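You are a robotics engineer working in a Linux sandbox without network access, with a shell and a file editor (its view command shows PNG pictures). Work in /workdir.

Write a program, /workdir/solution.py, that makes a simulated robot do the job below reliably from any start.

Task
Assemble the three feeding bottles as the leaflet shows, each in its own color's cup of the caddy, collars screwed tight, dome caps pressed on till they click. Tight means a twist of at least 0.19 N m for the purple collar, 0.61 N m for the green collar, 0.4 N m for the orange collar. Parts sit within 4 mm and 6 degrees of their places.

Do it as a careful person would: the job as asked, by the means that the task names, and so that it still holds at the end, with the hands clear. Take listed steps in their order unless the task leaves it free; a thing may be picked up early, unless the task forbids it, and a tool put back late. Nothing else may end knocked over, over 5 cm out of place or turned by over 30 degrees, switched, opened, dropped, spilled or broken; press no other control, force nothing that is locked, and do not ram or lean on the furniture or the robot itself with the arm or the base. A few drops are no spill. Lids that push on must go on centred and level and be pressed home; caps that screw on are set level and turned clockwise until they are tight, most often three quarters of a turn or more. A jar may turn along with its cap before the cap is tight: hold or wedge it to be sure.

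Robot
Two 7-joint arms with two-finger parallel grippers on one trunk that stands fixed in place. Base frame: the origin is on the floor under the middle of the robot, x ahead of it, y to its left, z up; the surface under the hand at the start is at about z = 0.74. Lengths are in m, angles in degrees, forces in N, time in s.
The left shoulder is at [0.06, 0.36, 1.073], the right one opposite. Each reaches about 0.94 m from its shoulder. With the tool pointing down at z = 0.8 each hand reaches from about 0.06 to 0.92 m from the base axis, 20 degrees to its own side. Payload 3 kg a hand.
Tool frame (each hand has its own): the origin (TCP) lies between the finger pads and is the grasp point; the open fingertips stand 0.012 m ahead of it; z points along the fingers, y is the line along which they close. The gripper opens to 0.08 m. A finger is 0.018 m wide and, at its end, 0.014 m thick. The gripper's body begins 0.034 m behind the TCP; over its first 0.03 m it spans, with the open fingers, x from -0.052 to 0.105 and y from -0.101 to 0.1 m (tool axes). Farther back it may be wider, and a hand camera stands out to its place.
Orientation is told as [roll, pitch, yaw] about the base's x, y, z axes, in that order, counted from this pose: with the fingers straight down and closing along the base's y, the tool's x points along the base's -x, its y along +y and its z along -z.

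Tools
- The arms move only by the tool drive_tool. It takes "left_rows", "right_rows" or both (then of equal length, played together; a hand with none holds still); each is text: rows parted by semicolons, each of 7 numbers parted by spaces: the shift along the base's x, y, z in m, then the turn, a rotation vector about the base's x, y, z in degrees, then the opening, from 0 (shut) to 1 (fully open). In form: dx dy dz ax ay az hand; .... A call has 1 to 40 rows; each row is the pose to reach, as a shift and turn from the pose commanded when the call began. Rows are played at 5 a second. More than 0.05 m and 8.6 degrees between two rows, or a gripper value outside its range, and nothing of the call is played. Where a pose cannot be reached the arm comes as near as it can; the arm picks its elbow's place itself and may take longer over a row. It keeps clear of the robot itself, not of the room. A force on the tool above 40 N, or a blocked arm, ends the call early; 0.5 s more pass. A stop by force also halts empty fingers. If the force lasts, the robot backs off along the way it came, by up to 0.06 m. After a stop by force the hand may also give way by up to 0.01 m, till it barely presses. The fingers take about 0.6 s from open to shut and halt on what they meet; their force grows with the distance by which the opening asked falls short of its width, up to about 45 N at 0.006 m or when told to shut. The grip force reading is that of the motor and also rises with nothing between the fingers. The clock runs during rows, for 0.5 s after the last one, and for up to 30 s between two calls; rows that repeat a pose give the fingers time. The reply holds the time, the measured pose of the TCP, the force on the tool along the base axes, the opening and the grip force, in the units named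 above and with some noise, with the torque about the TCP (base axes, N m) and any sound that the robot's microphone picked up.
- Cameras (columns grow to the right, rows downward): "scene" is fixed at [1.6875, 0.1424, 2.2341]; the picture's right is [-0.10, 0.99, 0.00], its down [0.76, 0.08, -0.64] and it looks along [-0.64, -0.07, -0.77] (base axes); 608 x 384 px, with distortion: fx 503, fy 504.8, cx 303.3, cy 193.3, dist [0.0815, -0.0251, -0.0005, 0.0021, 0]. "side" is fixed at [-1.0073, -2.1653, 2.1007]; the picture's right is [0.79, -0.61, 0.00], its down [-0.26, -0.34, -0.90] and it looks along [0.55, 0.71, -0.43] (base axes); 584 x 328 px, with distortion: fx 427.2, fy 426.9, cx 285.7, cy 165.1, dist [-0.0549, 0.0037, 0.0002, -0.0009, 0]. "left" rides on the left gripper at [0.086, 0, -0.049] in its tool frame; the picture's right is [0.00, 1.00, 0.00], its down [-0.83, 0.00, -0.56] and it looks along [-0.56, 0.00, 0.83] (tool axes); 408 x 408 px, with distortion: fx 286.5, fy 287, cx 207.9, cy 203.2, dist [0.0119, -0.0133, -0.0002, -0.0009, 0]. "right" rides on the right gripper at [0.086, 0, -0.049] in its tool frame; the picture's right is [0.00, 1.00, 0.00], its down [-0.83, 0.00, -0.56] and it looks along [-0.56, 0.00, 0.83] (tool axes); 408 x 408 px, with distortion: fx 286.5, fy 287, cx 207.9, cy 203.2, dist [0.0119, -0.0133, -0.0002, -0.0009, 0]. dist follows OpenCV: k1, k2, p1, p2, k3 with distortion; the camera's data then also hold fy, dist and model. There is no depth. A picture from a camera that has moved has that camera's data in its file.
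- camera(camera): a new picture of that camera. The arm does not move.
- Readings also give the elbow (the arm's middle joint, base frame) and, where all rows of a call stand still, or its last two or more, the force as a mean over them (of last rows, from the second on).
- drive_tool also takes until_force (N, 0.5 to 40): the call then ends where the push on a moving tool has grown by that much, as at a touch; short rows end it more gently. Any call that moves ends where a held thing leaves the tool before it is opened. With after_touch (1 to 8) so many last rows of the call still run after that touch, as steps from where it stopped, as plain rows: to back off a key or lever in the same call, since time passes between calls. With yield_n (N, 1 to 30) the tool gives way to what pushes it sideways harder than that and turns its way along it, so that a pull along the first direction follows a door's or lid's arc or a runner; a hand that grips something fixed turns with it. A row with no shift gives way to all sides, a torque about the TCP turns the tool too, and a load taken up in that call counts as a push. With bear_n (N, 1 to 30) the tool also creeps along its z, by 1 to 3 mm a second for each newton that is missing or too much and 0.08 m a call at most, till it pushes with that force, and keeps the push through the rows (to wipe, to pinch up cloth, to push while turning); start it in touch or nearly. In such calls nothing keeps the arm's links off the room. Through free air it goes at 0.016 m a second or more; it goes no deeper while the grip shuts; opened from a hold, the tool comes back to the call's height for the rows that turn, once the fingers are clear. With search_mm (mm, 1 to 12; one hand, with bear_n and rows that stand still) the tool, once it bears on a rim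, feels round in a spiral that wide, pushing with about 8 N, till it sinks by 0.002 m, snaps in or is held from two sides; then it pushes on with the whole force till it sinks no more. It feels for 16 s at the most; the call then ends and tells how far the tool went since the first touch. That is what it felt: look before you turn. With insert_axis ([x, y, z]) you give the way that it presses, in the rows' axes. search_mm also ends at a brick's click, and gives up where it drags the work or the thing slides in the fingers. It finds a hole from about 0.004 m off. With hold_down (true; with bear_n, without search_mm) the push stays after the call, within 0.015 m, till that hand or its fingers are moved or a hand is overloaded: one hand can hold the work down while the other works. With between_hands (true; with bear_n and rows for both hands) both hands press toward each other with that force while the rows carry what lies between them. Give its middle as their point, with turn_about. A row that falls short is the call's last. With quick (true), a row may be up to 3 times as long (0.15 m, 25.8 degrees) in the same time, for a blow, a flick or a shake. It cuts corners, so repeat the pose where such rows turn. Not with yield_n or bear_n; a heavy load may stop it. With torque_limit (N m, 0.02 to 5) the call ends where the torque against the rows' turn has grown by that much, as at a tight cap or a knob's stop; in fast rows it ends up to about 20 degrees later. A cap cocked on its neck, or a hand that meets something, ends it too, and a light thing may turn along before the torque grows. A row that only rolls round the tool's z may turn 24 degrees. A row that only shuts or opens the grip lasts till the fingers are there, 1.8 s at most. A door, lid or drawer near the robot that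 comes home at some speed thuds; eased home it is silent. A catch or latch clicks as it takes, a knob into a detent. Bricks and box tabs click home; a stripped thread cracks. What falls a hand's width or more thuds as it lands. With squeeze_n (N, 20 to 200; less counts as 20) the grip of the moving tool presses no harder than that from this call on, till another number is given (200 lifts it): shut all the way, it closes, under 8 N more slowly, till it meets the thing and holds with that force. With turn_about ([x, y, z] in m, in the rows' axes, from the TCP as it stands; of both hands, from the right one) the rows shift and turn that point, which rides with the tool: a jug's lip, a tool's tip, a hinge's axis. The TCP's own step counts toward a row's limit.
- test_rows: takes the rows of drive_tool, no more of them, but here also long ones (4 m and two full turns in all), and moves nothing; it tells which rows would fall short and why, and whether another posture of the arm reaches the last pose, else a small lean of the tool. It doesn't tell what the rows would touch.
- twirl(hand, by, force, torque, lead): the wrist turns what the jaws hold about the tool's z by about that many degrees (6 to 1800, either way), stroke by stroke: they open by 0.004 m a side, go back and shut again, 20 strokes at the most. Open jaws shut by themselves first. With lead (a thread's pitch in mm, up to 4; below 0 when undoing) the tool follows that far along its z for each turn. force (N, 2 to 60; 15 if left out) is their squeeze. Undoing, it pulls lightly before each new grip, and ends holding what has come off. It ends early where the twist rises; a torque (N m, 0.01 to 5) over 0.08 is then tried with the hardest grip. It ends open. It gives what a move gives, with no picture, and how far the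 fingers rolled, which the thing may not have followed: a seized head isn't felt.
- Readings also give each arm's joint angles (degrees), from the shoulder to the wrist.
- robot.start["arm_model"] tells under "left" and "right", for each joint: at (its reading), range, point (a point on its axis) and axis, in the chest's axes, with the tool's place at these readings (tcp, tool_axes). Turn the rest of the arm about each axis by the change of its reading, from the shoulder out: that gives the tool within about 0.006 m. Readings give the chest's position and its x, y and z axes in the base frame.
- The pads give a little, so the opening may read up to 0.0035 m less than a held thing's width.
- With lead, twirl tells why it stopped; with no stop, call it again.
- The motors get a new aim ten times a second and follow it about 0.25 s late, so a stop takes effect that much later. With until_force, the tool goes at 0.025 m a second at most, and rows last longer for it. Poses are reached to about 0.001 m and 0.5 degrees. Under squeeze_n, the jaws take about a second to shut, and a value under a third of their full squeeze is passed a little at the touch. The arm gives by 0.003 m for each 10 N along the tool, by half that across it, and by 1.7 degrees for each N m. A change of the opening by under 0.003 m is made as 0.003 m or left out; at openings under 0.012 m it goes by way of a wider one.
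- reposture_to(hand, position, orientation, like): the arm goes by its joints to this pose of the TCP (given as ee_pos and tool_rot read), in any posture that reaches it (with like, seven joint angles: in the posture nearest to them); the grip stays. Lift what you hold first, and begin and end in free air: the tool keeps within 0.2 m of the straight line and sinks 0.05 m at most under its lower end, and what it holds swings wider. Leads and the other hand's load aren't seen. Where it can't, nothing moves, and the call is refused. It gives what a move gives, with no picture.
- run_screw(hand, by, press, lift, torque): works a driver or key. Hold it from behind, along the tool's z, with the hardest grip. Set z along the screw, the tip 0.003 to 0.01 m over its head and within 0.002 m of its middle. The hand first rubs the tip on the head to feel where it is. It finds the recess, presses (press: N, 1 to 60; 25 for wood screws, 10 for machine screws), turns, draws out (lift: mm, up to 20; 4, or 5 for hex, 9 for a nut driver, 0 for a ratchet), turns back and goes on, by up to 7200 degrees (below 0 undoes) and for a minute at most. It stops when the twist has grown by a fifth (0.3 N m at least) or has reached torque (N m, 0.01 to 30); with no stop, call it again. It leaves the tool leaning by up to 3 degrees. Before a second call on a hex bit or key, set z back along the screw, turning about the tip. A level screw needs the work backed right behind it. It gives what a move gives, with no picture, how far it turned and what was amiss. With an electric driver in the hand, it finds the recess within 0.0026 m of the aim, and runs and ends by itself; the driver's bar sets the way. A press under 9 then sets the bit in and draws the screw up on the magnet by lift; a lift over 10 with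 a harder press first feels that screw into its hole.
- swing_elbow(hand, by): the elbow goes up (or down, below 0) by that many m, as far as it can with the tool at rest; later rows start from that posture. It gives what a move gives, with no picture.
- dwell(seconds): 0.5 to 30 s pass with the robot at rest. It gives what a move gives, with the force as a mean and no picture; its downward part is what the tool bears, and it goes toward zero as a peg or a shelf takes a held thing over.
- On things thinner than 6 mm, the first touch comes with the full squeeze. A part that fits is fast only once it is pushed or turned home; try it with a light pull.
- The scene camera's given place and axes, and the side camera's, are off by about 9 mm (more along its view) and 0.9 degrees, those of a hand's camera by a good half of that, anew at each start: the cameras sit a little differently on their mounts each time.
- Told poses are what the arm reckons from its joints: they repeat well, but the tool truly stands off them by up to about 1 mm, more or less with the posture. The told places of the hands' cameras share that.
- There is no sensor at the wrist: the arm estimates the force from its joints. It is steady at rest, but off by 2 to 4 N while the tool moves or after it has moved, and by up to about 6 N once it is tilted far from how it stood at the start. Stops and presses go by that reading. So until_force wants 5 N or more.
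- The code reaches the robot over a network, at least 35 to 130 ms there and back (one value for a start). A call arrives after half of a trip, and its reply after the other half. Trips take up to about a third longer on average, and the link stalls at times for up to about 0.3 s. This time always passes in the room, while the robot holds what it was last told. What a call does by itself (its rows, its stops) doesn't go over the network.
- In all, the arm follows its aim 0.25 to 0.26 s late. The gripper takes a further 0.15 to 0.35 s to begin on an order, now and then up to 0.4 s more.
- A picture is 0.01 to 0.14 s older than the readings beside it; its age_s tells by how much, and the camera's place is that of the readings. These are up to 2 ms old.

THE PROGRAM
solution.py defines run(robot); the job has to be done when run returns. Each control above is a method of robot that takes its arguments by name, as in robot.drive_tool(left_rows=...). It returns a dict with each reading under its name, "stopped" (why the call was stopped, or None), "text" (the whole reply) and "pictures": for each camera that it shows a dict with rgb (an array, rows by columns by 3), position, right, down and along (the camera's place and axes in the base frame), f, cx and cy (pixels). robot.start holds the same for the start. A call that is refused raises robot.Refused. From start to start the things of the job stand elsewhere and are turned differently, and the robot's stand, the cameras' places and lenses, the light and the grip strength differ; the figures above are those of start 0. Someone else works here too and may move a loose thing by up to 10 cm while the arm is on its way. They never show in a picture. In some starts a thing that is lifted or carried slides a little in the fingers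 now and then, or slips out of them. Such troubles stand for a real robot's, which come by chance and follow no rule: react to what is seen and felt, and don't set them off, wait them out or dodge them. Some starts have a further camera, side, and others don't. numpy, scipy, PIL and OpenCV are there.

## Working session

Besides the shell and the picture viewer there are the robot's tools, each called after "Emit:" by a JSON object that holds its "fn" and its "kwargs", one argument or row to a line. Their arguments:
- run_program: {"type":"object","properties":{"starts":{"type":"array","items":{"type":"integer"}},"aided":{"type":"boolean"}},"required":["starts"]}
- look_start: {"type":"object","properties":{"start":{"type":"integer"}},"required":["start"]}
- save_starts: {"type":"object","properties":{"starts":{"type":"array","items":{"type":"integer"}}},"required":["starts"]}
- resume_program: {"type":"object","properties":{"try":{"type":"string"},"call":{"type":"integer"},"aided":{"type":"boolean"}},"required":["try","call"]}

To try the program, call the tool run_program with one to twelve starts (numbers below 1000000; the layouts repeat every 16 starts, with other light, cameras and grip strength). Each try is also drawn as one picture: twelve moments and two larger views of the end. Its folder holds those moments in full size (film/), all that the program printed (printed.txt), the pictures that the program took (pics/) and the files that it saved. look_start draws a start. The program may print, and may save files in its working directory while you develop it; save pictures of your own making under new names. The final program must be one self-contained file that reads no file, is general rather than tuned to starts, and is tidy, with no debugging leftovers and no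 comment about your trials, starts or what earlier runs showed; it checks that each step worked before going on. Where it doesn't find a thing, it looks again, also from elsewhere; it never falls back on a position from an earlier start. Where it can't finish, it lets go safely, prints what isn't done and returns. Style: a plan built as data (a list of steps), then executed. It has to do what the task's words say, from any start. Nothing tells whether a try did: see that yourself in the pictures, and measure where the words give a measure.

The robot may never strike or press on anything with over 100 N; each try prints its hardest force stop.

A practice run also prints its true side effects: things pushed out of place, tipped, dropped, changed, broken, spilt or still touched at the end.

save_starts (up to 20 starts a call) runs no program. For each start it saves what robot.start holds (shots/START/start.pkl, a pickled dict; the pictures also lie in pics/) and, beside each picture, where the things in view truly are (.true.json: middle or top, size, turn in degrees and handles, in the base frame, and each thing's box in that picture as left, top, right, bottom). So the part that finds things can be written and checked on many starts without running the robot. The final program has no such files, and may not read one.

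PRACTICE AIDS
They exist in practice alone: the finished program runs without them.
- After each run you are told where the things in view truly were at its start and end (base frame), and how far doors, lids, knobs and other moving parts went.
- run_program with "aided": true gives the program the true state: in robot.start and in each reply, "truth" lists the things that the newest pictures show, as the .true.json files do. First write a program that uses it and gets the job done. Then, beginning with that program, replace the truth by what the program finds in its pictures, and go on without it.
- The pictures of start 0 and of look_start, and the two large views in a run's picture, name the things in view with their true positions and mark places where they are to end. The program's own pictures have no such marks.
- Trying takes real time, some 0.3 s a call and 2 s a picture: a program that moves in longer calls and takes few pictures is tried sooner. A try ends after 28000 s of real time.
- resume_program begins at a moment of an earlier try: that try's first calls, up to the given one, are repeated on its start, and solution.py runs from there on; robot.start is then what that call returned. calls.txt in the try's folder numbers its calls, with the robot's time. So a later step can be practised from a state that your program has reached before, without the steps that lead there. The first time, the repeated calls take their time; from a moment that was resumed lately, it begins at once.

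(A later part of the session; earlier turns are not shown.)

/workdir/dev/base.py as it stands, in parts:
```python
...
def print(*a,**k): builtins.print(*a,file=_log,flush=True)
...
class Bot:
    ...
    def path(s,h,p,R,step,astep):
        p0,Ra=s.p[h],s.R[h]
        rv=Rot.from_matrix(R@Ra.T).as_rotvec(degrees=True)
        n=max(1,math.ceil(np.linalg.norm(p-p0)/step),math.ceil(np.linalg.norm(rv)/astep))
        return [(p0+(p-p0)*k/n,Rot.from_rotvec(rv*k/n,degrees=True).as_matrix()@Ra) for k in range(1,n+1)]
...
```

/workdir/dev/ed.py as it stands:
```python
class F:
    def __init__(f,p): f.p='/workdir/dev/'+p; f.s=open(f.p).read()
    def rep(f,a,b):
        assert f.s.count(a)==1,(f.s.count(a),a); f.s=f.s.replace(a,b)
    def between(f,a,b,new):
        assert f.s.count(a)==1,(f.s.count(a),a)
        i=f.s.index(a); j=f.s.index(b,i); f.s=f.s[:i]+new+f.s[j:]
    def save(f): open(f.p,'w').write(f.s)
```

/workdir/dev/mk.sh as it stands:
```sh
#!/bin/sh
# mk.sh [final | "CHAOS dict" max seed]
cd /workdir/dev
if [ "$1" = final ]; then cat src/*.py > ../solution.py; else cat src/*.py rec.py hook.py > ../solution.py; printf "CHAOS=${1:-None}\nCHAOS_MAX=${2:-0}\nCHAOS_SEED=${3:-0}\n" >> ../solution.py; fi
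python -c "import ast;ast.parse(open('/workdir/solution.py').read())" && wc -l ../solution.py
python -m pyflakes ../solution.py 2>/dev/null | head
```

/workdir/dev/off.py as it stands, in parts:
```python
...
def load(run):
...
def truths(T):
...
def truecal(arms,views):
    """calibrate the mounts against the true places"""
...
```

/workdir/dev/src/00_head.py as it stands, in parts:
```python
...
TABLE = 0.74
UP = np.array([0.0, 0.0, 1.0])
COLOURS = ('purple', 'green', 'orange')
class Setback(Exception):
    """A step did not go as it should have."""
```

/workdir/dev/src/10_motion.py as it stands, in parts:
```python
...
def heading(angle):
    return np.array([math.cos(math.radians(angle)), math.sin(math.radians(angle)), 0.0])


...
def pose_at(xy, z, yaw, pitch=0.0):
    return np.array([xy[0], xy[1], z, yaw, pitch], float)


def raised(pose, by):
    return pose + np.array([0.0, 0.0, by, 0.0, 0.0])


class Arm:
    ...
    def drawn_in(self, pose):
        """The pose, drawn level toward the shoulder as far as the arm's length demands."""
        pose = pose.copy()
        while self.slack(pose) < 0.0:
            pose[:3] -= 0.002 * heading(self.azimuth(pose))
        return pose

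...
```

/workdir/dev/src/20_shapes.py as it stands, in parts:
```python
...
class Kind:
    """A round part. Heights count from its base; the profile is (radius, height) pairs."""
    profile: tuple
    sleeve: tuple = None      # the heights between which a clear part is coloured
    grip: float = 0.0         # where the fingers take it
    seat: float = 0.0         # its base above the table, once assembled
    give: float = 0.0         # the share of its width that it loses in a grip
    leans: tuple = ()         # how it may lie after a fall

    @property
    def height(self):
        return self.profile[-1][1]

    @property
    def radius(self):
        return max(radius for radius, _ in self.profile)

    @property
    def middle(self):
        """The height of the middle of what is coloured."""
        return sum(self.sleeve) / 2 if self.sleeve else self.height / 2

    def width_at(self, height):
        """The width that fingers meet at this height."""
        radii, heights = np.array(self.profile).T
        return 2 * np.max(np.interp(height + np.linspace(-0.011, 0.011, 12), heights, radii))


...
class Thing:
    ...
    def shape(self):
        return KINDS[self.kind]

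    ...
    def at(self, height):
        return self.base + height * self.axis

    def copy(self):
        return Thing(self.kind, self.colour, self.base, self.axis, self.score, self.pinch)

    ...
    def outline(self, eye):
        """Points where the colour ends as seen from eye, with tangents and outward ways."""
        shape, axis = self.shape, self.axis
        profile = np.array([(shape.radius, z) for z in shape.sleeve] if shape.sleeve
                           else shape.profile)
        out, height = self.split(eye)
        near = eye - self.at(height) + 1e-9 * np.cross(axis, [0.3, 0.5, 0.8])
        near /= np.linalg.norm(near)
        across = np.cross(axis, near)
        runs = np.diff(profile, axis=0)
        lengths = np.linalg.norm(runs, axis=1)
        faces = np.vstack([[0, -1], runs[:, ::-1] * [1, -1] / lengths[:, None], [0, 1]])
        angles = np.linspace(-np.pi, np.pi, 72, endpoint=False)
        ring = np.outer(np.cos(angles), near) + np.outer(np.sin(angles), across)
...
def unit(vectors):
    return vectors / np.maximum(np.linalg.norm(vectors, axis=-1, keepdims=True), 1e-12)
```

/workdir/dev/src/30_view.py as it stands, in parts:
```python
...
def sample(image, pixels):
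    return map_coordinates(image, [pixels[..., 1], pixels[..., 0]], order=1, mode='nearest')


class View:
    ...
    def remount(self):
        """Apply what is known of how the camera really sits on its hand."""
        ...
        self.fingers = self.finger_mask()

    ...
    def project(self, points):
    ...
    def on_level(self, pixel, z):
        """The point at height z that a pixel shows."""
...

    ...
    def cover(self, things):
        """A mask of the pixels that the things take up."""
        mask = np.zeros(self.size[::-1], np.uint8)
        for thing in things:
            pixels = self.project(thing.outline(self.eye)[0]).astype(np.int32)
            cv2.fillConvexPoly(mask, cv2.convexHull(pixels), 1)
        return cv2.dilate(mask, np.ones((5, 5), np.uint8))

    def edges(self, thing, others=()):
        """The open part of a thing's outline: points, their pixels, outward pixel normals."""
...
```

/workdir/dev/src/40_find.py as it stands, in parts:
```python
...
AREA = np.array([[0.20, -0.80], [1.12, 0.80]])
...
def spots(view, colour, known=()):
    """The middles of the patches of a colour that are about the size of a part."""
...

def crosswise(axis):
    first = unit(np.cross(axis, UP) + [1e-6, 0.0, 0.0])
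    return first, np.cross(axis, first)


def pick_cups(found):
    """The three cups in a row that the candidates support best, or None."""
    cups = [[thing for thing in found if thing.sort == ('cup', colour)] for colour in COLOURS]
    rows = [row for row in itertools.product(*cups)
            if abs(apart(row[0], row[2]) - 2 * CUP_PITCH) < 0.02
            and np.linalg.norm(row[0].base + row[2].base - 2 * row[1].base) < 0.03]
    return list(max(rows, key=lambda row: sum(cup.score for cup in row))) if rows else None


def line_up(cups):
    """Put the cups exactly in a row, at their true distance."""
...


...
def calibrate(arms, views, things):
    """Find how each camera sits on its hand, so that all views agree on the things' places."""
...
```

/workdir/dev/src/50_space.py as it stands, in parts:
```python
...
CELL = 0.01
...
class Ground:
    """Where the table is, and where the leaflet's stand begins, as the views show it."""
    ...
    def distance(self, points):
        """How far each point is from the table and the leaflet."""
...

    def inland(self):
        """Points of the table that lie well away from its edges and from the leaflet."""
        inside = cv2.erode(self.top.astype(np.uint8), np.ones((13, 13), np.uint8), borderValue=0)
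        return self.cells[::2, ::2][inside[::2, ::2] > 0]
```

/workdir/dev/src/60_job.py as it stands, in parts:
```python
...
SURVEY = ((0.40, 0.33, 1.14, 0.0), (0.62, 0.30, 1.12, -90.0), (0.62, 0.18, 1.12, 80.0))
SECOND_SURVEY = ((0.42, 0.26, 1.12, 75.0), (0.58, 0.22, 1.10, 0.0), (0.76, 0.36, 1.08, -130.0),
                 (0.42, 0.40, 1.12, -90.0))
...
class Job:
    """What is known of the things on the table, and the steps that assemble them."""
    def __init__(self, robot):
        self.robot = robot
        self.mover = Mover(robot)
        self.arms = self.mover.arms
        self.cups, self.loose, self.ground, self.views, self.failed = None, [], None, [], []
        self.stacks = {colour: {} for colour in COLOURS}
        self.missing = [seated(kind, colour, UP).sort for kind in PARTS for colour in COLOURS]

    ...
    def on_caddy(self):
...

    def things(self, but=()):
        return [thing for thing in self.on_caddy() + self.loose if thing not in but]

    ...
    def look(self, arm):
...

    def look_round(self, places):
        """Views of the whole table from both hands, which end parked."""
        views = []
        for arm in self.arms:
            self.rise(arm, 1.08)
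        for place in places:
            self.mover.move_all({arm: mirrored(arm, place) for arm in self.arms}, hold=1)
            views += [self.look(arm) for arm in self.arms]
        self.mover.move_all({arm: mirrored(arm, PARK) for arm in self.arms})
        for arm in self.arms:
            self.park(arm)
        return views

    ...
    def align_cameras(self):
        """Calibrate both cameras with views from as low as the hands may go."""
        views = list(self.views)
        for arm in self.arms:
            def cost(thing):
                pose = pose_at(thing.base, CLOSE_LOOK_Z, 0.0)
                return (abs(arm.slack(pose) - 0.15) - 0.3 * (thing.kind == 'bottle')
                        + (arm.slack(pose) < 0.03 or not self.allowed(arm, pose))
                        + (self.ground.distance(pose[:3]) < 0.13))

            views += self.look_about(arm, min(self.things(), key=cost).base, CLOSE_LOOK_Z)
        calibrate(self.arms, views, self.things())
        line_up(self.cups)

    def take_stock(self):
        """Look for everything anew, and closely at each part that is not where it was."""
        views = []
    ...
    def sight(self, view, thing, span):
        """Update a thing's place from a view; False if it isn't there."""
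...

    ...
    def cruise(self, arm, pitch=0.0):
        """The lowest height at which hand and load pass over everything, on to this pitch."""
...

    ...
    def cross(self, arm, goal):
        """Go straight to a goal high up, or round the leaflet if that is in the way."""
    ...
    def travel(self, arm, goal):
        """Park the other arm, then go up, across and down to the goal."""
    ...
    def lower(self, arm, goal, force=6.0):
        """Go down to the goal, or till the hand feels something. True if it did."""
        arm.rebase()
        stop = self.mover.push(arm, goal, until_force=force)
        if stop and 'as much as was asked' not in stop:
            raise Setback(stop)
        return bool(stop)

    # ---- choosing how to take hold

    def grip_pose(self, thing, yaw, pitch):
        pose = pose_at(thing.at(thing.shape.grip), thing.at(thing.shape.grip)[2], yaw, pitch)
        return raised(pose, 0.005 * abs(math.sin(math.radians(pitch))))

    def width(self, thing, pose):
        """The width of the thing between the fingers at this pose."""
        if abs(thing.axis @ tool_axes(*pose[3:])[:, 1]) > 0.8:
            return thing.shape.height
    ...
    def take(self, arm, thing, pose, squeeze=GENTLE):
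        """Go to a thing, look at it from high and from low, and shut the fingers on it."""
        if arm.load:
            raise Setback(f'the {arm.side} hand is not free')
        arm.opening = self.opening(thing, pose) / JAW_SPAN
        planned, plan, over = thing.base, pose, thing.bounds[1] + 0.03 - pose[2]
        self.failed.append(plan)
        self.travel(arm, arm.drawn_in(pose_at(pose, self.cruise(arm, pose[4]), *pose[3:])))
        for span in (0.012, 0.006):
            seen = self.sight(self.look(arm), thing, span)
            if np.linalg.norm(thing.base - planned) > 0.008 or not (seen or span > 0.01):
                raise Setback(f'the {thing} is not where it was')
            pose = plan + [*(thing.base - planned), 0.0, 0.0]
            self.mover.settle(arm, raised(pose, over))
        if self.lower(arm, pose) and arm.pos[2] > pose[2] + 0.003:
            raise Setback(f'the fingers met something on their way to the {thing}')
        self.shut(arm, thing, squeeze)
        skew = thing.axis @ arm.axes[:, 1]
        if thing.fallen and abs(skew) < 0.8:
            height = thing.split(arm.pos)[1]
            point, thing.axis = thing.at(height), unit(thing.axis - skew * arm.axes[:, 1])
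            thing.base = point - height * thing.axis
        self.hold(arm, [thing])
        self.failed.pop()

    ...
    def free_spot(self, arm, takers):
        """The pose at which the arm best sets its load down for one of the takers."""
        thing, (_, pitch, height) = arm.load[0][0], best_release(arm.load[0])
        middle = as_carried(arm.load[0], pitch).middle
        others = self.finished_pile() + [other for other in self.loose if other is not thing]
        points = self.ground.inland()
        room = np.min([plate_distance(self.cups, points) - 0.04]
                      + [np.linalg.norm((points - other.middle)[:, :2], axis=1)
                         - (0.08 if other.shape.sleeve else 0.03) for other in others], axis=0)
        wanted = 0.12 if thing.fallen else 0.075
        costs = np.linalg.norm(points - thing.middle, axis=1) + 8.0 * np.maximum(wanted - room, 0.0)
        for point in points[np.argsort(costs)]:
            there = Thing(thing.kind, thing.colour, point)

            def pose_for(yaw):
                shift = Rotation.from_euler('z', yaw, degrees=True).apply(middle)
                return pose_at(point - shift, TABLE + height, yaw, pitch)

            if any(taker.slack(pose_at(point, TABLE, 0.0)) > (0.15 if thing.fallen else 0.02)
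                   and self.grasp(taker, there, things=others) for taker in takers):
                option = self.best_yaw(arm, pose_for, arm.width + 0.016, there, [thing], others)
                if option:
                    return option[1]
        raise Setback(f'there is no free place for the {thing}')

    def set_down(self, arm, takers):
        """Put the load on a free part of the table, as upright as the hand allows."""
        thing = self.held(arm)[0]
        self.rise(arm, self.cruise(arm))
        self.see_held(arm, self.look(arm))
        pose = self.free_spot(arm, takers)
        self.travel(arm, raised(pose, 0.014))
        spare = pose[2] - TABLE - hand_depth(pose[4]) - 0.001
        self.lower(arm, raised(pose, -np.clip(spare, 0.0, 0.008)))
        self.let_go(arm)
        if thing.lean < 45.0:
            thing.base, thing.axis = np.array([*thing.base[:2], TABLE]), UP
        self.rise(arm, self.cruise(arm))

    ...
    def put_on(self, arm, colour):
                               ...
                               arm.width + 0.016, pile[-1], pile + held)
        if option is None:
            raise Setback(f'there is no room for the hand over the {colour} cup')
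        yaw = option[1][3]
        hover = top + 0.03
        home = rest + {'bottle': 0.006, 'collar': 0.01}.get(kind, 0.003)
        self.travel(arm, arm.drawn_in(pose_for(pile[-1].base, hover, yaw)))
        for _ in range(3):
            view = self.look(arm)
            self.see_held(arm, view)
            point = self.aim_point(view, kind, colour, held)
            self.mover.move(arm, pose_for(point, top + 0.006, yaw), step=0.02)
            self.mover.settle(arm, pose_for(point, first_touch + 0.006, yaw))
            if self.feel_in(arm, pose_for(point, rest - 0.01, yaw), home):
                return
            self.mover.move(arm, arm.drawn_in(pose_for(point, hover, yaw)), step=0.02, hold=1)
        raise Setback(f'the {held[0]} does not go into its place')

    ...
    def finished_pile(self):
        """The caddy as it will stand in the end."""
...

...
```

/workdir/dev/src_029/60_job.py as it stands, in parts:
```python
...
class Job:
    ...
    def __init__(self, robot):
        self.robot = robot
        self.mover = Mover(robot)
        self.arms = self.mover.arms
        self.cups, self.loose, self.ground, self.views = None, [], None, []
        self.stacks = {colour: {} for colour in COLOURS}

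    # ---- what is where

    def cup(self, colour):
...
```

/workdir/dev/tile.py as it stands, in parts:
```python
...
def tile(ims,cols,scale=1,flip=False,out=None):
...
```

```bash
cd /workdir/dev; cat > /tmp/e.py <<'E'
import sys; sys.path.insert(0,'/workdir/dev')
from ed import F
f=F('src/50_space.py')
f.rep('''    def inland(self):''','''    def is_table(self, point):
        """Whether there is table under the point, with the leaflet not close by."""
        cell = np.clip(np.round((point[:2] - AREA[0]) / CELL), 0, np.array(self.top.shape) - 1)
        return self.top[tuple(cell.astype(int))] and self.distance(point) > 0.02

    def inland(self):''')
f.save()
f=F('src/60_job.py')
f.rep('''        self.cups, self.loose, self.ground, self.views, self.failed = None, [], None, [], []
''','''        self.cups, self.loose, self.ground, self.views = None, [], None, []
        self.failed = []          # grasps that came to nothing
        self.surprises = []       # points where a view has differed from what was known
        self.strangers = []       # what may stand there, until everything is looked for anew
''')
f.rep('''self.on_caddy() + self.loose if thing not in but]''','''self.on_caddy() + self.loose + self.strangers if thing not in but]''')
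f.rep('''    def look_round(self, places):''','''    def differences(self, view):
        """Points where the view lacks a known part, or shows one that is not known."""
        things = self.things()
        for thing in self.loose:
            _, pixels, normals = view.edges(thing, things)
            if (len(pixels) > 0.5 * max(len(thing.outline(view.eye)[0]), 50)
                    and np.mean(sample(view.tint[thing.colour], pixels - 4.0 * normals)) < 0.1):
                yield thing.middle
        for colour in COLOURS:
            for pixel in spots(view, colour, things):
                point = view.on_level(pixel, TABLE + 0.03)
                if self.ground.is_table(point):
                    yield point

    def expect_no_change(self, view):
        points = [point for point in self.differences(view)
                  if all(np.linalg.norm(point - old) > 0.03 for old in self.surprises)]
        self.surprises += points
        self.strangers += [Thing('bottle', 'green', np.array([*point[:2], TABLE])) for point in points]
        if points:
            raise Setback('something on the table has been moved')

    def look_round(self, places):''')
f.rep('''        calibrate(self.arms, views, self.things())
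        line_up(self.cups)
''','''        calibrate(self.arms, views, self.things())
        line_up(self.cups)
        for view in views[len(self.views):]:
            self.expect_no_change(view)
''')
f.rep('''        views = []
        for places in (SURVEY, SECOND_SURVEY):
            views += self.look_round(places)
            caddy =''','''        views, self.strangers = [], []
        for places in (SURVEY, SECOND_SURVEY):
            views += self.look_round(places)
            caddy =''')
f.rep('''    # ---- choosing how to take hold
''','''    def descend(self, arm, goal):
        """Go down between the things, so gently that the hand stops at what it meets."""
        if self.lower(arm, goal, force=10.0):
            raise Setback('the hand has met something')

    # ---- choosing how to take hold
''')
f.rep('''            seen = self.sight(self.look(arm), thing, span)
            if np.linalg.norm(thing.base - planned) > 0.008 or not (seen or span > 0.01):
                raise Setback(f'the {thing} is not where it was')
            pose = plan + [*(thing.base - planned), 0.0, 0.0]
''','''            view = self.look(arm)
            seen = self.sight(view, thing, span)
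            self.expect_no_change(view)
            if np.linalg.norm(thing.base - planned) > 0.008 or not (seen or span > 0.01):
                raise Setback(f'the {thing} is not where it was')
            pose = plan + [*(thing.base - planned), 0.0, 0.0]
            if span > 0.01:
                self.descend(arm, raised(pose, over))
''')
f.rep('''        self.travel(arm, raised(pose, 0.014))
''','''        self.travel(arm, arm.drawn_in(pose_at(pose, self.cruise(arm, pose[4]), *pose[3:])))
        self.expect_no_change(self.look(arm))
        self.descend(arm, raised(pose, 0.014))
''')
f.rep('''others = self.finished_pile() + [other for other in self.loose if other is not thing]''','''others = self.finished_pile() + self.things([thing, *self.on_caddy()])''')
f.save()
E
python /tmp/e.py; cat > t4.py <<'E'
from off import *
class R: Refused=Exception; start=pickle.load(open('/workdir/shots/14/start.pkl','rb'))
n=0; ims=[]
for r in sorted(glob.glob('/workdir/runs/034_*')+glob.glob('/workdir/runs/029_*')):
    arms,V=load(r); truecal(arms,V[:12]); [v.remount() for v in V]
    T=truths(V[0].truth); j=Job(R); j.cups=[t for t in T if t.kind=='cup']; j.ground=Ground(V[:6],j.cups,[t for t in T if t.kind!='cup']); t0=time.time(); k=0
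    known={}
    for i,v in enumerate(V):
        if not v.truth: continue
        if v.tag not in('take','set_down','') or any(t['tilt']>10 for t in v.truth) or len([t for t in v.truth if t['name']!='leaflet'])<13: continue
        T=truths(v.truth); j.cups=[t for t in T if t.kind=='cup']; j.loose=[t for t in T if t.kind!='cup']; j.strangers=[t for t in j.loose if t.base[2]>0.745]; j.loose=[t for t in j.loose if t.base[2]<=0.745]
        for t in j.things(): t.base=t.base+[0.002,-0.0015,0]
        k+=1; D=list(j.differences(v))
        if D:
            print(r[-8:],i,v.tag,D); im=v.raw[...,::-1].copy()
            for p in D: cv2.circle(im,tuple(v.project(p).astype(int)),10,(0,0,255),2)
            ims.append(im)
    print(r[-11:],k,round((time.time()-t0)/max(k,1),2))
if ims: tile(ims[:12],4,0.9,True,'../v/a.png')
E
python t4.py
```

```text
9_start2 1  [array([ 0.44, -0.62,  0.77])]
9_start2 2  [array([ 0.5 , -0.58,  0.77]), array([ 0.58, -0.58,  0.77]), array([ 0.69, -0.58,  0.77]), array([ 0.8 , -0.61,  0.77])]
9_start2 4  [array([0.59, 0.13, 0.78])]
9_start2 5  [array([ 0.3 , -0.49,  0.77])]
9_start2 45 take [array([ 0.55, -0.62,  0.77]), array([ 0.76, -0.62,  0.77]), array([ 0.81, -0.6 ,  0.77])]
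9_start2 53 take [array([ 0.58, -0.59,  0.77]), array([ 0.63, -0.59,  0.77]), array([ 0.79, -0.59,  0.77])]
9_start2 60 take [array([ 0.78, -0.6 ,  0.77]), array([ 0.82, -0.61,  0.77]), array([ 0.83, -0.59,  0.77])]
9_start2 90 set_down [array([ 0.89, -0.22,  0.77])]
9_start2 91 take [array([ 0.62, -0.62,  0.77]), array([ 0.82, -0.61,  0.77]), array([ 1.09, -0.27,  0.77])]
9_start2 110 take [array([ 0.72, -0.62,  0.77]), array([ 0.87, -0.61,  0.77])]
/029_start2 58 0.04
9_start3 0  [array([0.35, 0.51, 0.77]), array([0.5 , 0.51, 0.77])]
9_start3 2  [array([ 0.87, -0.39,  0.77])]
9_start3 5  [array([ 1.03, -0.44,  0.77])]
9_start3 8  [array([1.01, 0.14, 0.77])]
9_start3 9  [array([ 1.03, -0.59,  0.77]), array([ 1.02, -0.54,  0.77]), array([ 1.02, -0.49,  0.77]), array([ 1.01, -0.44,  0.77]), array([ 1.01, -0.4 ,  0.77])]
9_start3 16 take [array([ 1.03, -0.42,  0.77]), array([ 1.03, -0.47,  0.77]), array([ 1.02, -0.52,  0.77]), array([ 1.02, -0.57,  0.77])]
9_start3 17 take [array([ 0.88, -0.76,  0.77]), array([ 1.  , -0.42,  0.77]), array([ 1.  , -0.47,  0.77]), array([ 1.  , -0.52,  0.77]), array([ 0.99, -0.56,  0.77])]
9_start3 21 take [array([1.02, 0.21, 0.77])]
9_start3 23 take [array([1.03, 0.13, 0.77]), array([1.02, 0.17, 0.77]), array([1.01, 0.21, 0.77])]
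9_start3 24 take [array([0.99, 0.16, 0.77])]
9_start3 31 take [array([ 1.01, -0.55,  0.77])]
9_start3 35 take [array([ 1.  , -0.75,  0.77])]
9_start3 39 take [array([ 0.83, -0.77,  0.77]), array([ 1.  , -0.52,  0.77]), array([ 0.98, -0.57,  0.77])]
9_start3 51 take [array([1.03, 0.21, 0.77]), array([1.01, 0.26, 0.77]), array([1.  , 0.3 , 0.77])]
9_start3 83 set_down [array([ 0.75, -0.77,  0.77])]
/029_start3 38 0.04
9_start5 1  [array([ 0.68, -0.73,  0.77])]
9_start5 2  [array([ 0.83, -0.67,  0.77]), array([ 0.87, -0.27,  0.77])]
9_start5 16 take [array([ 0.98, -0.27,  0.77])]
9_start5 20 take [array([1.03, 0.19, 0.77])]
9_start5 21 take [array([1.  , 0.23, 0.77]), array([1.  , 0.19, 0.77])]
9_start5 22 set_down [array([1.02, 0.37, 0.77])]
9_start5 35 take [array([ 1.02, -0.36,  0.77])]
9_start5 51 take [array([1.01, 0.31, 0.77]), array([0.99, 0.35, 0.77])]
9_start5 63 take [array([ 0.87, -0.72,  0.77])]
9_start5 75 take [array([0.94, 0.2 , 0.77]), array([1.04, 0.19, 0.77])]
9_start5 79 take [array([ 0.67, -0.73,  0.77]), array([ 1.03, -0.58,  0.77]), array([ 1.02, -0.63,  0.77]), array([ 1.02, -0.67,  0.77])]
/029_start5 39 0.04
9_start6 1  [array([ 0.69, -0.72,  0.77])]
9_start6 2  [array([ 0.22, -0.68,  0.77]), array([ 0.83, -0.7 ,  0.77]), array([ 0.92, -0.7 ,  0.77]), array([ 1.01, -0.69,  0.77]), array([ 0.88, -0.34,  0.77]), array([ 1.03, -0.43,  0.77]), array([ 1.03, -0.58,  0.77])]
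9_start6 4  [array([0.56, 0.19, 0.77])]
9_start6 5  [array([ 1.03, -0.38,  0.77])]
9_start6 6  [array([0.48, 0.2 , 0.78])]
9_start6 10  [array([0.56, 0.13, 0.77])]Traceback (most recent call last):
  File "/workdir/dev/t4.py", line 13, in <module>
    k+=1; D=list(j.differences(v))
            ~~~~^^^^^^^^^^^^^^^^^^
  File "src", line 1024, in differences
  File "src", line 649, in spots
  File "src", line 518, in cover
cv2.error: OpenCV(4.12.0) /io/opencv/modules/imgproc/src/drawing.cpp:2404: error: (-215:Assertion failed) points.checkVector(2, CV_32S) >= 0 in function 'fillConvexPoly'
```

```bash
cd /workdir/dev; cat > /tmp/e.py <<'E'
import sys; sys.path.insert(0,'/workdir/dev')
from ed import F
f=F('src/50_space.py')
f.between('    def is_table(self, point):','    def inland','''    def is_table(self, point):
        """Whether the table lies all round the point, with the leaflet not close by."""
        near = np.linalg.norm((self.cells - point)[..., :2], axis=-1) < 0.035
        return np.sum(self.top[near]) > 34 and self.distance(point + 0.03 * UP) > 0.03

''')
f.save()
f=F('src/60_job.py')
f.rep('''                point = view.on_level(pixel, TABLE + 0.03)
                if self.ground.is_table(point):
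                    yield point
''','''                if self.ground.is_table(view.on_level(pixel, TABLE)):
                    yield view.on_level(pixel, TABLE + 0.03)
''')
f.save()
f=F('src/30_view.py')
f.rep('''        """A mask of the pixels that the things take up."""''','''        """A mask of the pixels that the coloured parts of the things take up."""''')
f.rep('''            pixels = self.project(thing.outline(self.eye)[0]).astype(np.int32)
''','''            spokes = np.array([heading(angle)[:2] for angle in range(0, 360, 20)]) @ crosswise(thing.axis)
            points = np.vstack([thing.at(z) + r * spokes for r, z in thing.shape.coloured])
            pixels = self.project(points).astype(np.int32)
''')
f.save()
f=F('src/20_shapes.py')
f.rep('''    @property
    def middle(self):
        """The height of the middle of what is coloured."""
        return sum(self.sleeve) / 2 if self.sleeve else self.height / 2
''','''    @property
    def coloured(self):
        """The profile of what is coloured."""
        return np.array([(self.radius, z) for z in self.sleeve] if self.sleeve else self.profile)

    @property
    def middle(self):
        """The height of the middle of what is coloured."""
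        return sum(self.sleeve) / 2 if self.sleeve else self.height / 2
''')
f.rep('''        shape, axis = self.shape, self.axis
        profile = np.array([(shape.radius, z) for z in shape.sleeve] if shape.sleeve
                           else shape.profile)
''','''        shape, axis, profile = self.shape, self.axis, self.shape.coloured
''')
f.s+='''

def crosswise(axis):
    first = unit(np.cross(axis, UP) + [1e-6, 0.0, 0.0])
    return np.array([first, np.cross(axis, first)])
'''
f.save()
f=F('src/40_find.py')
f.between('def crosswise(axis):','def pick_cups','')
f.save()
E
python /tmp/e.py; python t4.py
```

```text
9_start2 0  [array([ 1.  , -0.19,  0.77])]
9_start2 4  [array([0.59, 0.13, 0.78])]
9_start2 11  [array([ 1.02, -0.19,  0.77])]
9_start2 12 take [array([ 0.99, -0.23,  0.77])]
9_start2 14 take [array([ 1.  , -0.23,  0.77])]
9_start2 38 take [array([ 1.02, -0.2 ,  0.77])]
9_start2 107 take [array([1.01, 0.19, 0.77])]
9_start2 114 take [array([ 1.01, -0.21,  0.77])]
/029_start2 58 0.03
9_start3 2  [array([ 0.87, -0.34,  0.77]), array([ 0.87, -0.39,  0.77])]
/029_start3 38 0.03
9_start5 2  [array([ 0.87, -0.27,  0.77])]
9_start5 75 take [array([0.94, 0.2 , 0.77])]
/029_start5 39 0.03
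9_start6 2  [array([ 0.88, -0.3 ,  0.77]), array([ 0.88, -0.34,  0.77])]
9_start6 6  [array([0.48, 0.2 , 0.78])]
9_start6 28 take [array([ 0.89, -0.34,  0.77])]
/029_start6 36 0.03
9_start7 2  [array([ 0.88, -0.23,  0.77])]
9_start7 75 take [array([0.94, 0.17, 0.77])]
/029_start7 39 0.03
/029_start8 44 0.03
_start13 2  [array([ 0.89, -0.28,  0.77])]
_start13 11  [array([ 0.94, -0.26,  0.77])]
_start13 19 set_down [array([ 0.89, -0.27,  0.77])]
_start13 20 set_down [array([ 0.59, -0.33,  0.78])]
034_start13 66 0.03
_start14 24 take [array([ 0.92, -0.16,  0.77])]
034_start14 39 0.03
_start15 2  [array([ 0.87, -0.28,  0.77])]
_start15 10  [array([ 0.67, -0.38,  0.77])]
_start15 88 set_down [array([0.92, 0.49, 0.77])]
034_start15 45 0.03
4_start9 38 set_down [array([ 0.69, -0.12,  0.77])]
/034_start9 42 0.03
```

View /workdir/v/a.png

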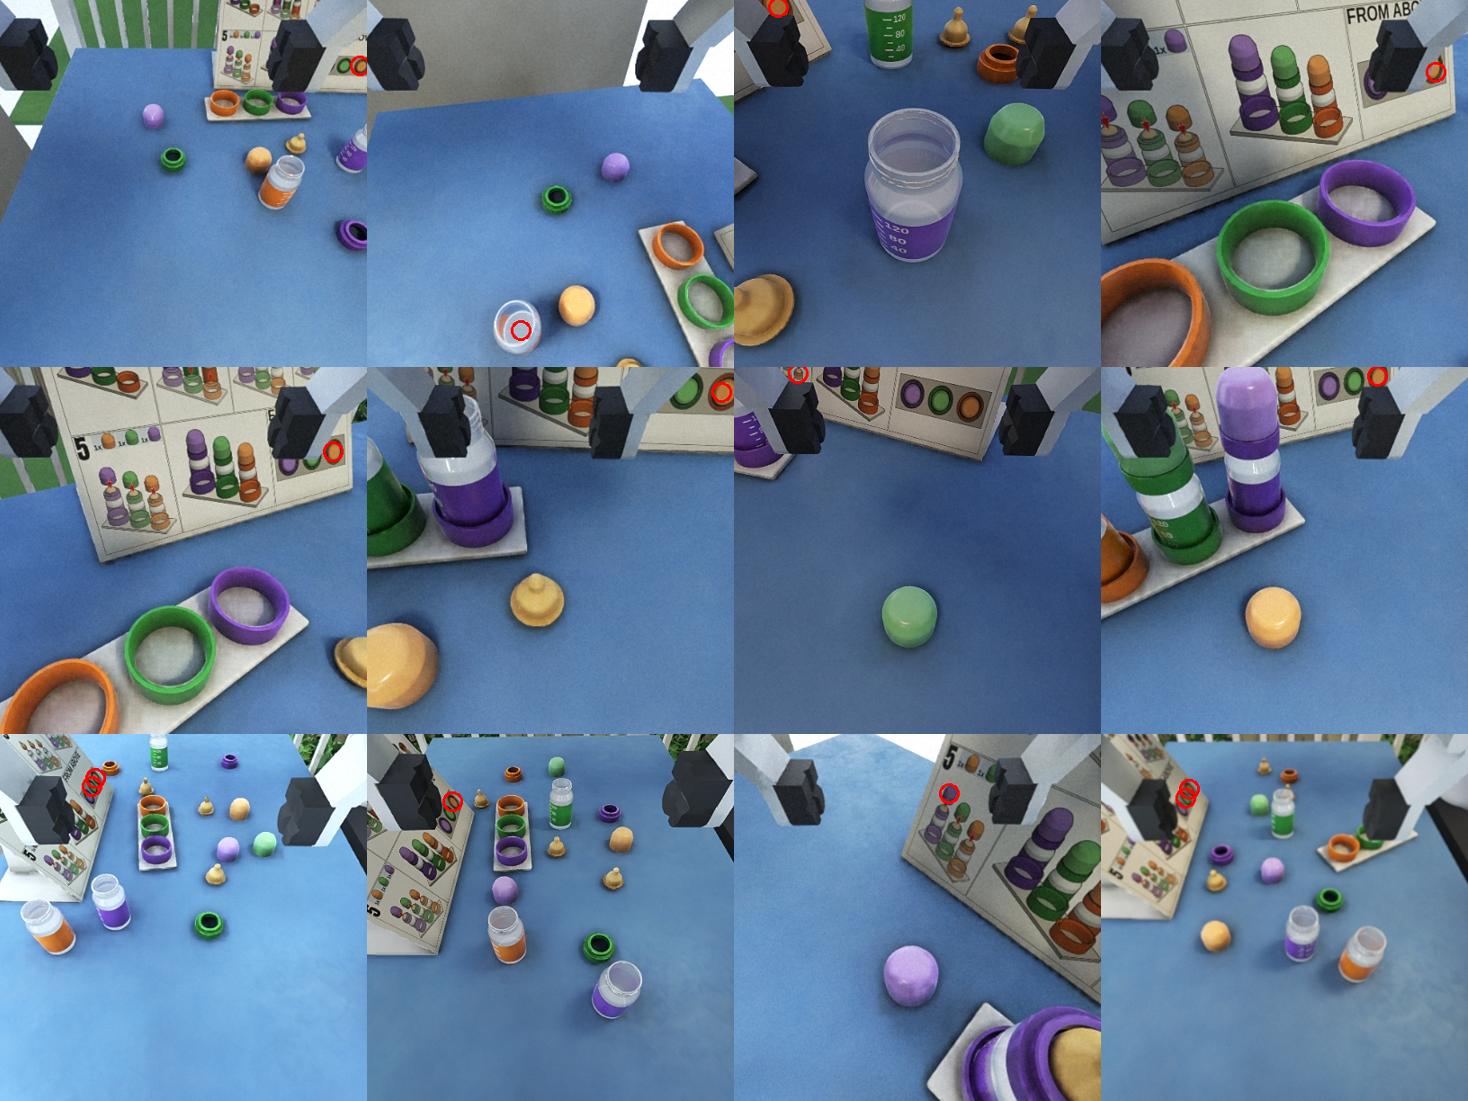

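```bash
cd /workdir/dev; cat > /tmp/e.py <<'E'
import sys; sys.path.insert(0,'/workdir/dev')
from ed import F
f=F('src/50_space.py')
f.between('    def is_table(self, point):','    def inland','''    def open_to(self, eye, point):
        """Whether the table lies all round the point, with the leaflet not before it."""
        near = np.linalg.norm((self.cells - point)[..., :2], axis=-1) < 0.035
        ray = np.linspace(point + 0.02 * UP, eye, 40)
        return np.sum(self.top[near]) > 34 and np.min(self.distance(ray)) > 0.02

''')
f.save()
f=F('src/60_job.py')
f.rep('self.ground.is_table(view.on_level(pixel, TABLE))','self.ground.open_to(view.eye, view.on_level(pixel, TABLE))')
f.rep('''            if (len(pixels) > 0.5 * max(len(thing.outline(view.eye)[0]), 50)
''','''            end_on = thing.shape.sleeve and abs(unit(view.eye - thing.middle) @ thing.axis) > 0.9
            if (not end_on and len(pixels) > 0.5 * max(len(thing.outline(view.eye)[0]), 50)
''')
f.save()
E
python /tmp/e.py; python t4.py
```

```text
/029_start2 58 0.03
/029_start3 38 0.03
/029_start5 39 0.03
/029_start6 36 0.03
/029_start7 39 0.03
/029_start8 44 0.03
034_start13 66 0.04
034_start14 39 0.03
_start15 10  [array([ 0.67, -0.38,  0.77])]
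_start15 88 set_down [array([0.92, 0.49, 0.77])]
034_start15 45 0.03
4_start9 38 set_down [array([ 0.69, -0.12,  0.77])]
/034_start9 42 0.03
```

View /workdir/v/a.png

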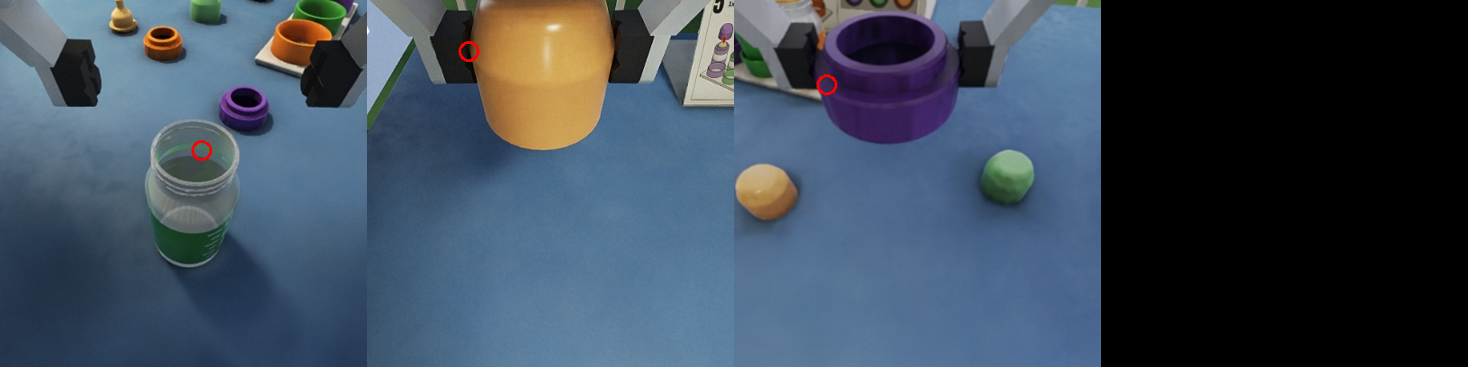

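```bash
cd /workdir/dev; cat > /tmp/e.py <<'E'
import sys; sys.path.insert(0,'/workdir/dev')
from ed import F
f=F('src/30_view.py')
f.rep('''        """A mask of the pixels that the coloured parts of the things take up."""''','''        """A mask of the pixels that the things take up, with a margin."""''')
f.rep('thing.at(z) + r * spokes for r, z in thing.shape.coloured]','thing.at(z) + (r + 0.004) * spokes for r, z in thing.shape.profile]')
f.save()
f=F('src/20_shapes.py')
f.between('''    @property
    def coloured(self):''','''    @property
    def middle(self):
        """The height''','')
f.rep('''        shape, axis, profile = self.shape, self.axis, self.shape.coloured
''','''        shape, axis = self.shape, self.axis
        profile = np.array([(shape.radius, z) for z in shape.sleeve] if shape.sleeve
                           else shape.profile)
''')
f.save()
E
python /tmp/e.py; python t4.py; ./mk.sh "{'bottle':0.25,'dome':0.6,'collar':0.35,'nipple':0.35,'assembly':0.0}" 7 1
```

```text
/029_start2 58 0.03
/029_start3 38 0.03
/029_start5 39 0.03
/029_start6 36 0.03
/029_start7 39 0.03
/029_start8 44 0.03
034_start13 66 0.03
034_start14 39 0.03
034_start15 45 0.03
/034_start9 42 0.02
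1931 ../solution.py
```

Emit:
{"fn": "run_program", "kwargs": {
  "starts": [1,6,12,4],
  "aided": true
}}

```text
start 1: the program ran to its end; ended at 1696 s after 1028 calls; force stops 0; side effects: none; picture: runs/035_start1/film.png
truly, at the start (base frame, m): bottle caddy middle [0.713, 0.005, 0.758], turned -101.0 degrees; purple feeding bottle middle [0.601, 0.236, 0.793], turned -83.0 degrees; bottle nipple middle [0.44, -0.191, 0.762], turned -79.0 degrees; green feeding bottle middle [0.677, -0.269, 0.793], turned -176.0 degrees; bottle nipple middle [0.556, -0.012, 0.762], turned 144.0 degrees; orange feeding bottle middle [0.737, 0.198, 0.793], turned -93.0 degrees; bottle nipple middle [0.629, -0.177, 0.762], turned 44.0 degrees; purple collar middle [0.53, -0.211, 0.752], turned -79.0 degrees; purple dome cap middle [0.442, 0.124, 0.76], turned 144.0 degrees; green collar middle [0.498, 0.229, 0.752], turned -3.0 degrees; green dome cap middle [0.726, -0.179, 0.76], turned -27.0 degrees; orange collar middle [0.764, -0.329, 0.752], turned -59.0 degrees; orange dome cap middle [0.6, 0.088, 0.76], turned -15.0 degrees; leaflet middle [0.902, 0.075, 0.873], turned -88.0 degrees
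truly, at the end (base frame, m): bottle caddy middle [0.713, 0.005, 0.758], turned -101.0 degrees; purple feeding bottle middle [0.708, 0.085, 0.802], turned -82.0 degrees; bottle nipple middle [0.712, 0.005, 0.872], turned 69.0 degrees; green feeding bottle middle [0.711, 0.005, 0.802], turned -13.0 degrees; bottle nipple middle [0.695, -0.079, 0.872], turned -180.0 degrees; orange feeding bottle middle [0.695, -0.078, 0.802], turned 20.0 degrees; bottle nipple middle [0.711, -0.14, 0.754], turned -97.0 degrees; purple collar middle [0.53, -0.211, 0.752], turned -79.0 degrees; purple dome cap middle [0.442, 0.124, 0.76], turned 144.0 degrees; green collar middle [0.711, 0.005, 0.856], turned -155.0 degrees; green dome cap middle [0.711, 0.005, 0.882], turned -108.0 degrees; orange collar middle [0.695, -0.078, 0.856], turned -113.0 degrees; orange dome cap middle [0.695, -0.078, 0.882], turned -30.0 degrees
bottle on the purple cup: test drop of purple bottle 1
recovering: test drop of purple bottle 1
bottle on the purple cup: test drop of purple bottle 1
recovering: test drop of purple bottle 1
bottle on the purple cup: no bottle is in sight
bottle on the purple cup: no bottle is in sight
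bottle on the purple cup: no bottle is in sight
bottle on the purple cup: no bottle is in sight
nipple on the green cup: test drop of nipple 1
nipple on the green cup: test drop of nipple 1
nipple on the orange cup: test drop of nipple 1
nipple on the orange cup: the fingers met something on their way to the nipple
collar on the orange cup: the orange collar does not sit right
Not done: bottle on the purple cup; nipple on the purple cup; collar on the purple cup; purple collar screwed down; purple collar tight; dome on the purple cup

start 6: the program ran to its end; ended at 1871 s after 1064 calls; force stops 0; side effects: none; picture: runs/035_start6/film.png
truly, at the start (base frame, m): bottle caddy middle [0.39, -0.136, 0.758], turned 30.0 degrees; purple feeding bottle middle [0.578, 0.162, 0.793], turned 92.0 degrees; bottle nipple middle [0.591, -0.338, 0.762], turned 52.0 degrees; green feeding bottle middle [0.607, -0.184, 0.793], turned -173.0 degrees; bottle nipple middle [0.757, 0.001, 0.762], turned -34.0 degrees; orange feeding bottle middle [0.482, 0.202, 0.793], turned -40.0 degrees; bottle nipple middle [0.664, -0.499, 0.762], turned 157.0 degrees; purple collar middle [0.754, -0.086, 0.752], turned 139.0 degrees; purple dome cap middle [0.631, -0.027, 0.76], turned 137.0 degrees; green collar middle [0.511, 0.054, 0.752], turned 124.0 degrees; green dome cap middle [0.671, -0.28, 0.76], turned 25.0 degrees; orange collar middle [0.583, -0.451, 0.752], turned 60.0 degrees; orange dome cap middle [0.737, 0.142, 0.76], turned 98.0 degrees
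truly, at the end (base frame, m): bottle caddy middle [0.39, -0.136, 0.758], turned 30.0 degrees; purple feeding bottle middle [0.317, -0.178, 0.802], turned 48.0 degrees; bottle nipple middle [0.316, -0.179, 0.872], turned 87.0 degrees; green feeding bottle middle [0.392, -0.137, 0.802], turned -16.0 degrees; bottle nipple middle [0.391, -0.137, 0.872], turned 110.0 degrees; orange feeding bottle middle [0.465, -0.092, 0.802], turned 101.0 degrees; bottle nipple middle [0.465, -0.092, 0.872], turned 20.0 degrees; purple collar middle [0.317, -0.178, 0.862], turned 98.0 degrees; purple dome cap middle [0.633, -0.025, 0.76], turned 136.0 degrees; green collar middle [0.392, -0.137, 0.856], turned -29.0 degrees; green dome cap middle [0.392, -0.137, 0.882], turned -68.0 degrees; orange collar middle [0.465, -0.092, 0.856], turned 47.0 degrees; orange dome cap middle [0.465, -0.092, 0.882], turned 87.0 degrees
bottle on the purple cup: test drop of purple bottle 1
bottle on the green cup: something on the table has been moved
collar on the purple cup: test drop of purple collar 1
recovering: something on the table has been moved
collar on the purple cup: something on the table has been moved
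collar on the purple cup: test drop of purple collar 1
collar on the purple cup: no collar is in sight
collar on the purple cup: no collar is in sight
collar on the purple cup: no collar is in sight
dome on the green cup: test drop of green dome 1
recovering: test drop of green dome 1
recovering: test drop of green dome 1
dome on the green cup: the right hand is not free
dome on the green cup: test drop of green dome 1
Not done: collar on the purple cup; purple collar screwed down; purple collar tight; dome on the purple cup

start 12: the program ran to its end; ended at 1684 s after 1025 calls; force stops 0; side effects: none; picture: runs/035_start12/film.png
truly, at the start (base frame, m): bottle caddy middle [0.656, -0.051, 0.758], turned 0.0 degrees; purple feeding bottle middle [0.653, 0.134, 0.793], turned -139.0 degrees; bottle nipple middle [0.411, -0.227, 0.762], turned -66.0 degrees; green feeding bottle middle [0.476, -0.122, 0.793], turned -5.0 degrees; bottle nipple middle [0.672, 0.294, 0.762], turned 34.0 degrees; orange feeding bottle middle [0.789, 0.205, 0.793], turned -12.0 degrees; bottle nipple middle [0.676, -0.213, 0.762], turned 50.0 degrees; purple collar middle [0.774, -0.447, 0.752], turned 45.0 degrees; purple dome cap middle [0.437, -0.007, 0.76], turned -74.0 degrees; green collar middle [0.458, 0.113, 0.752], turned -38.0 degrees; green dome cap middle [0.348, -0.34, 0.76], turned -96.0 degrees; orange collar middle [0.5, -0.264, 0.752], turned 78.0 degrees; orange dome cap middle [0.581, -0.21, 0.76], turned 2.0 degrees
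truly, at the end (base frame, m): bottle caddy middle [0.658, -0.052, 0.758], turned 0.0 degrees; purple feeding bottle middle [0.573, -0.052, 0.802], turned -11.0 degrees; bottle nipple middle [0.573, -0.052, 0.872], turned 87.0 degrees; green feeding bottle middle [0.658, -0.053, 0.802], turned 145.0 degrees; bottle nipple middle [0.659, -0.053, 0.872], turned 132.0 degrees; orange feeding bottle middle [0.742, -0.05, 0.802], turned 114.0 degrees; bottle nipple middle [0.742, -0.049, 0.872], turned 154.0 degrees; purple collar middle [0.573, -0.052, 0.856], turned -15.0 degrees; purple dome cap middle [0.573, -0.052, 0.882], turned -87.0 degrees; green collar middle [0.658, -0.053, 0.856], turned -110.0 degrees; green dome cap middle [0.658, -0.053, 0.882], turned -74.0 degrees; orange collar middle [0.742, -0.05, 0.856], turned 12.0 degrees; orange dome cap middle [0.742, -0.05, 0.883], turned 22.0 degrees
bottle on the purple cup: something on the table has been moved
nipple on the green cup: test drop of nipple 1
nipple on the green cup: test drop of nipple 1
recovering: test drop of nipple 1
collar on the purple cup: test drop of purple collar 1
recovering: something on the table has been moved
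collar on the purple cup: test drop of purple collar 1
recovering: test drop of purple collar 1
dome on the orange cup: test drop of orange dome 1
dome on the orange cup: no dome is in sight
dome on the orange cup: no dome is in sight
dome on the orange cup: no dome is in sight
dome on the orange cup: no dome is in sight
dome on the orange cup: no dome is in sight
Not done: dome on the orange cup

start 4: the program ran to its end; ended at 1299 s after 794 calls; force stops 0; side effects: none; picture: runs/035_start4/film.png
truly, at the start (base frame, m): bottle caddy middle [0.466, 0.156, 0.758], turned 134.0 degrees; purple feeding bottle middle [0.608, -0.04, 0.793], turned 103.0 degrees; bottle nipple middle [0.558, -0.269, 0.762], turned -179.0 degrees; green feeding bottle middle [0.85, -0.298, 0.793], turned 36.0 degrees; bottle nipple middle [0.65, 0.194, 0.762], turned -34.0 degrees; orange feeding bottle middle [0.774, 0.34, 0.793], turned 39.0 degrees; bottle nipple middle [0.602, -0.118, 0.762], turned 71.0 degrees; purple collar middle [0.436, -0.244, 0.752], turned -71.0 degrees; purple dome cap middle [0.616, 0.344, 0.76], turned 145.0 degrees; green collar middle [0.409, 0.337, 0.752], turned -49.0 degrees; green dome cap middle [0.659, -0.229, 0.76], turned 65.0 degrees; orange collar middle [0.693, -0.416, 0.752], turned 52.0 degrees; orange dome cap middle [0.343, -0.106, 0.76], turned -172.0 degrees; leaflet middle [0.895, 0.047, 0.873], turned -88.0 degrees
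truly, at the end (base frame, m): bottle caddy middle [0.468, 0.161, 0.758], turned 133.0 degrees; purple feeding bottle middle [0.525, 0.099, 0.802], turned -105.0 degrees; green feeding bottle middle [0.468, 0.16, 0.802], turned -125.0 degrees; orange feeding bottle middle [0.409, 0.222, 0.802], turned 143.0 degrees; purple collar middle [0.525, 0.099, 0.856], turned -93.0 degrees; purple dome cap middle [0.525, 0.099, 0.882], turned -126.0 degrees; green collar middle [0.468, 0.16, 0.856], turned -105.0 degrees; green dome cap middle [0.468, 0.16, 0.882], turned 118.0 degrees; orange collar middle [0.409, 0.222, 0.856], turned 11.0 degrees; orange dome cap middle [0.409, 0.222, 0.882], turned -135.0 degrees
bottle on the green cup: stopped in row 3 (right hand): the held thing left the tool; the commanded pose is now the measured one
nipple on the orange cup: the fingers do not hold the nipple
dome on the purple cup: test drop of purple dome 1
recovering: test drop of purple dome 1
Done.
```

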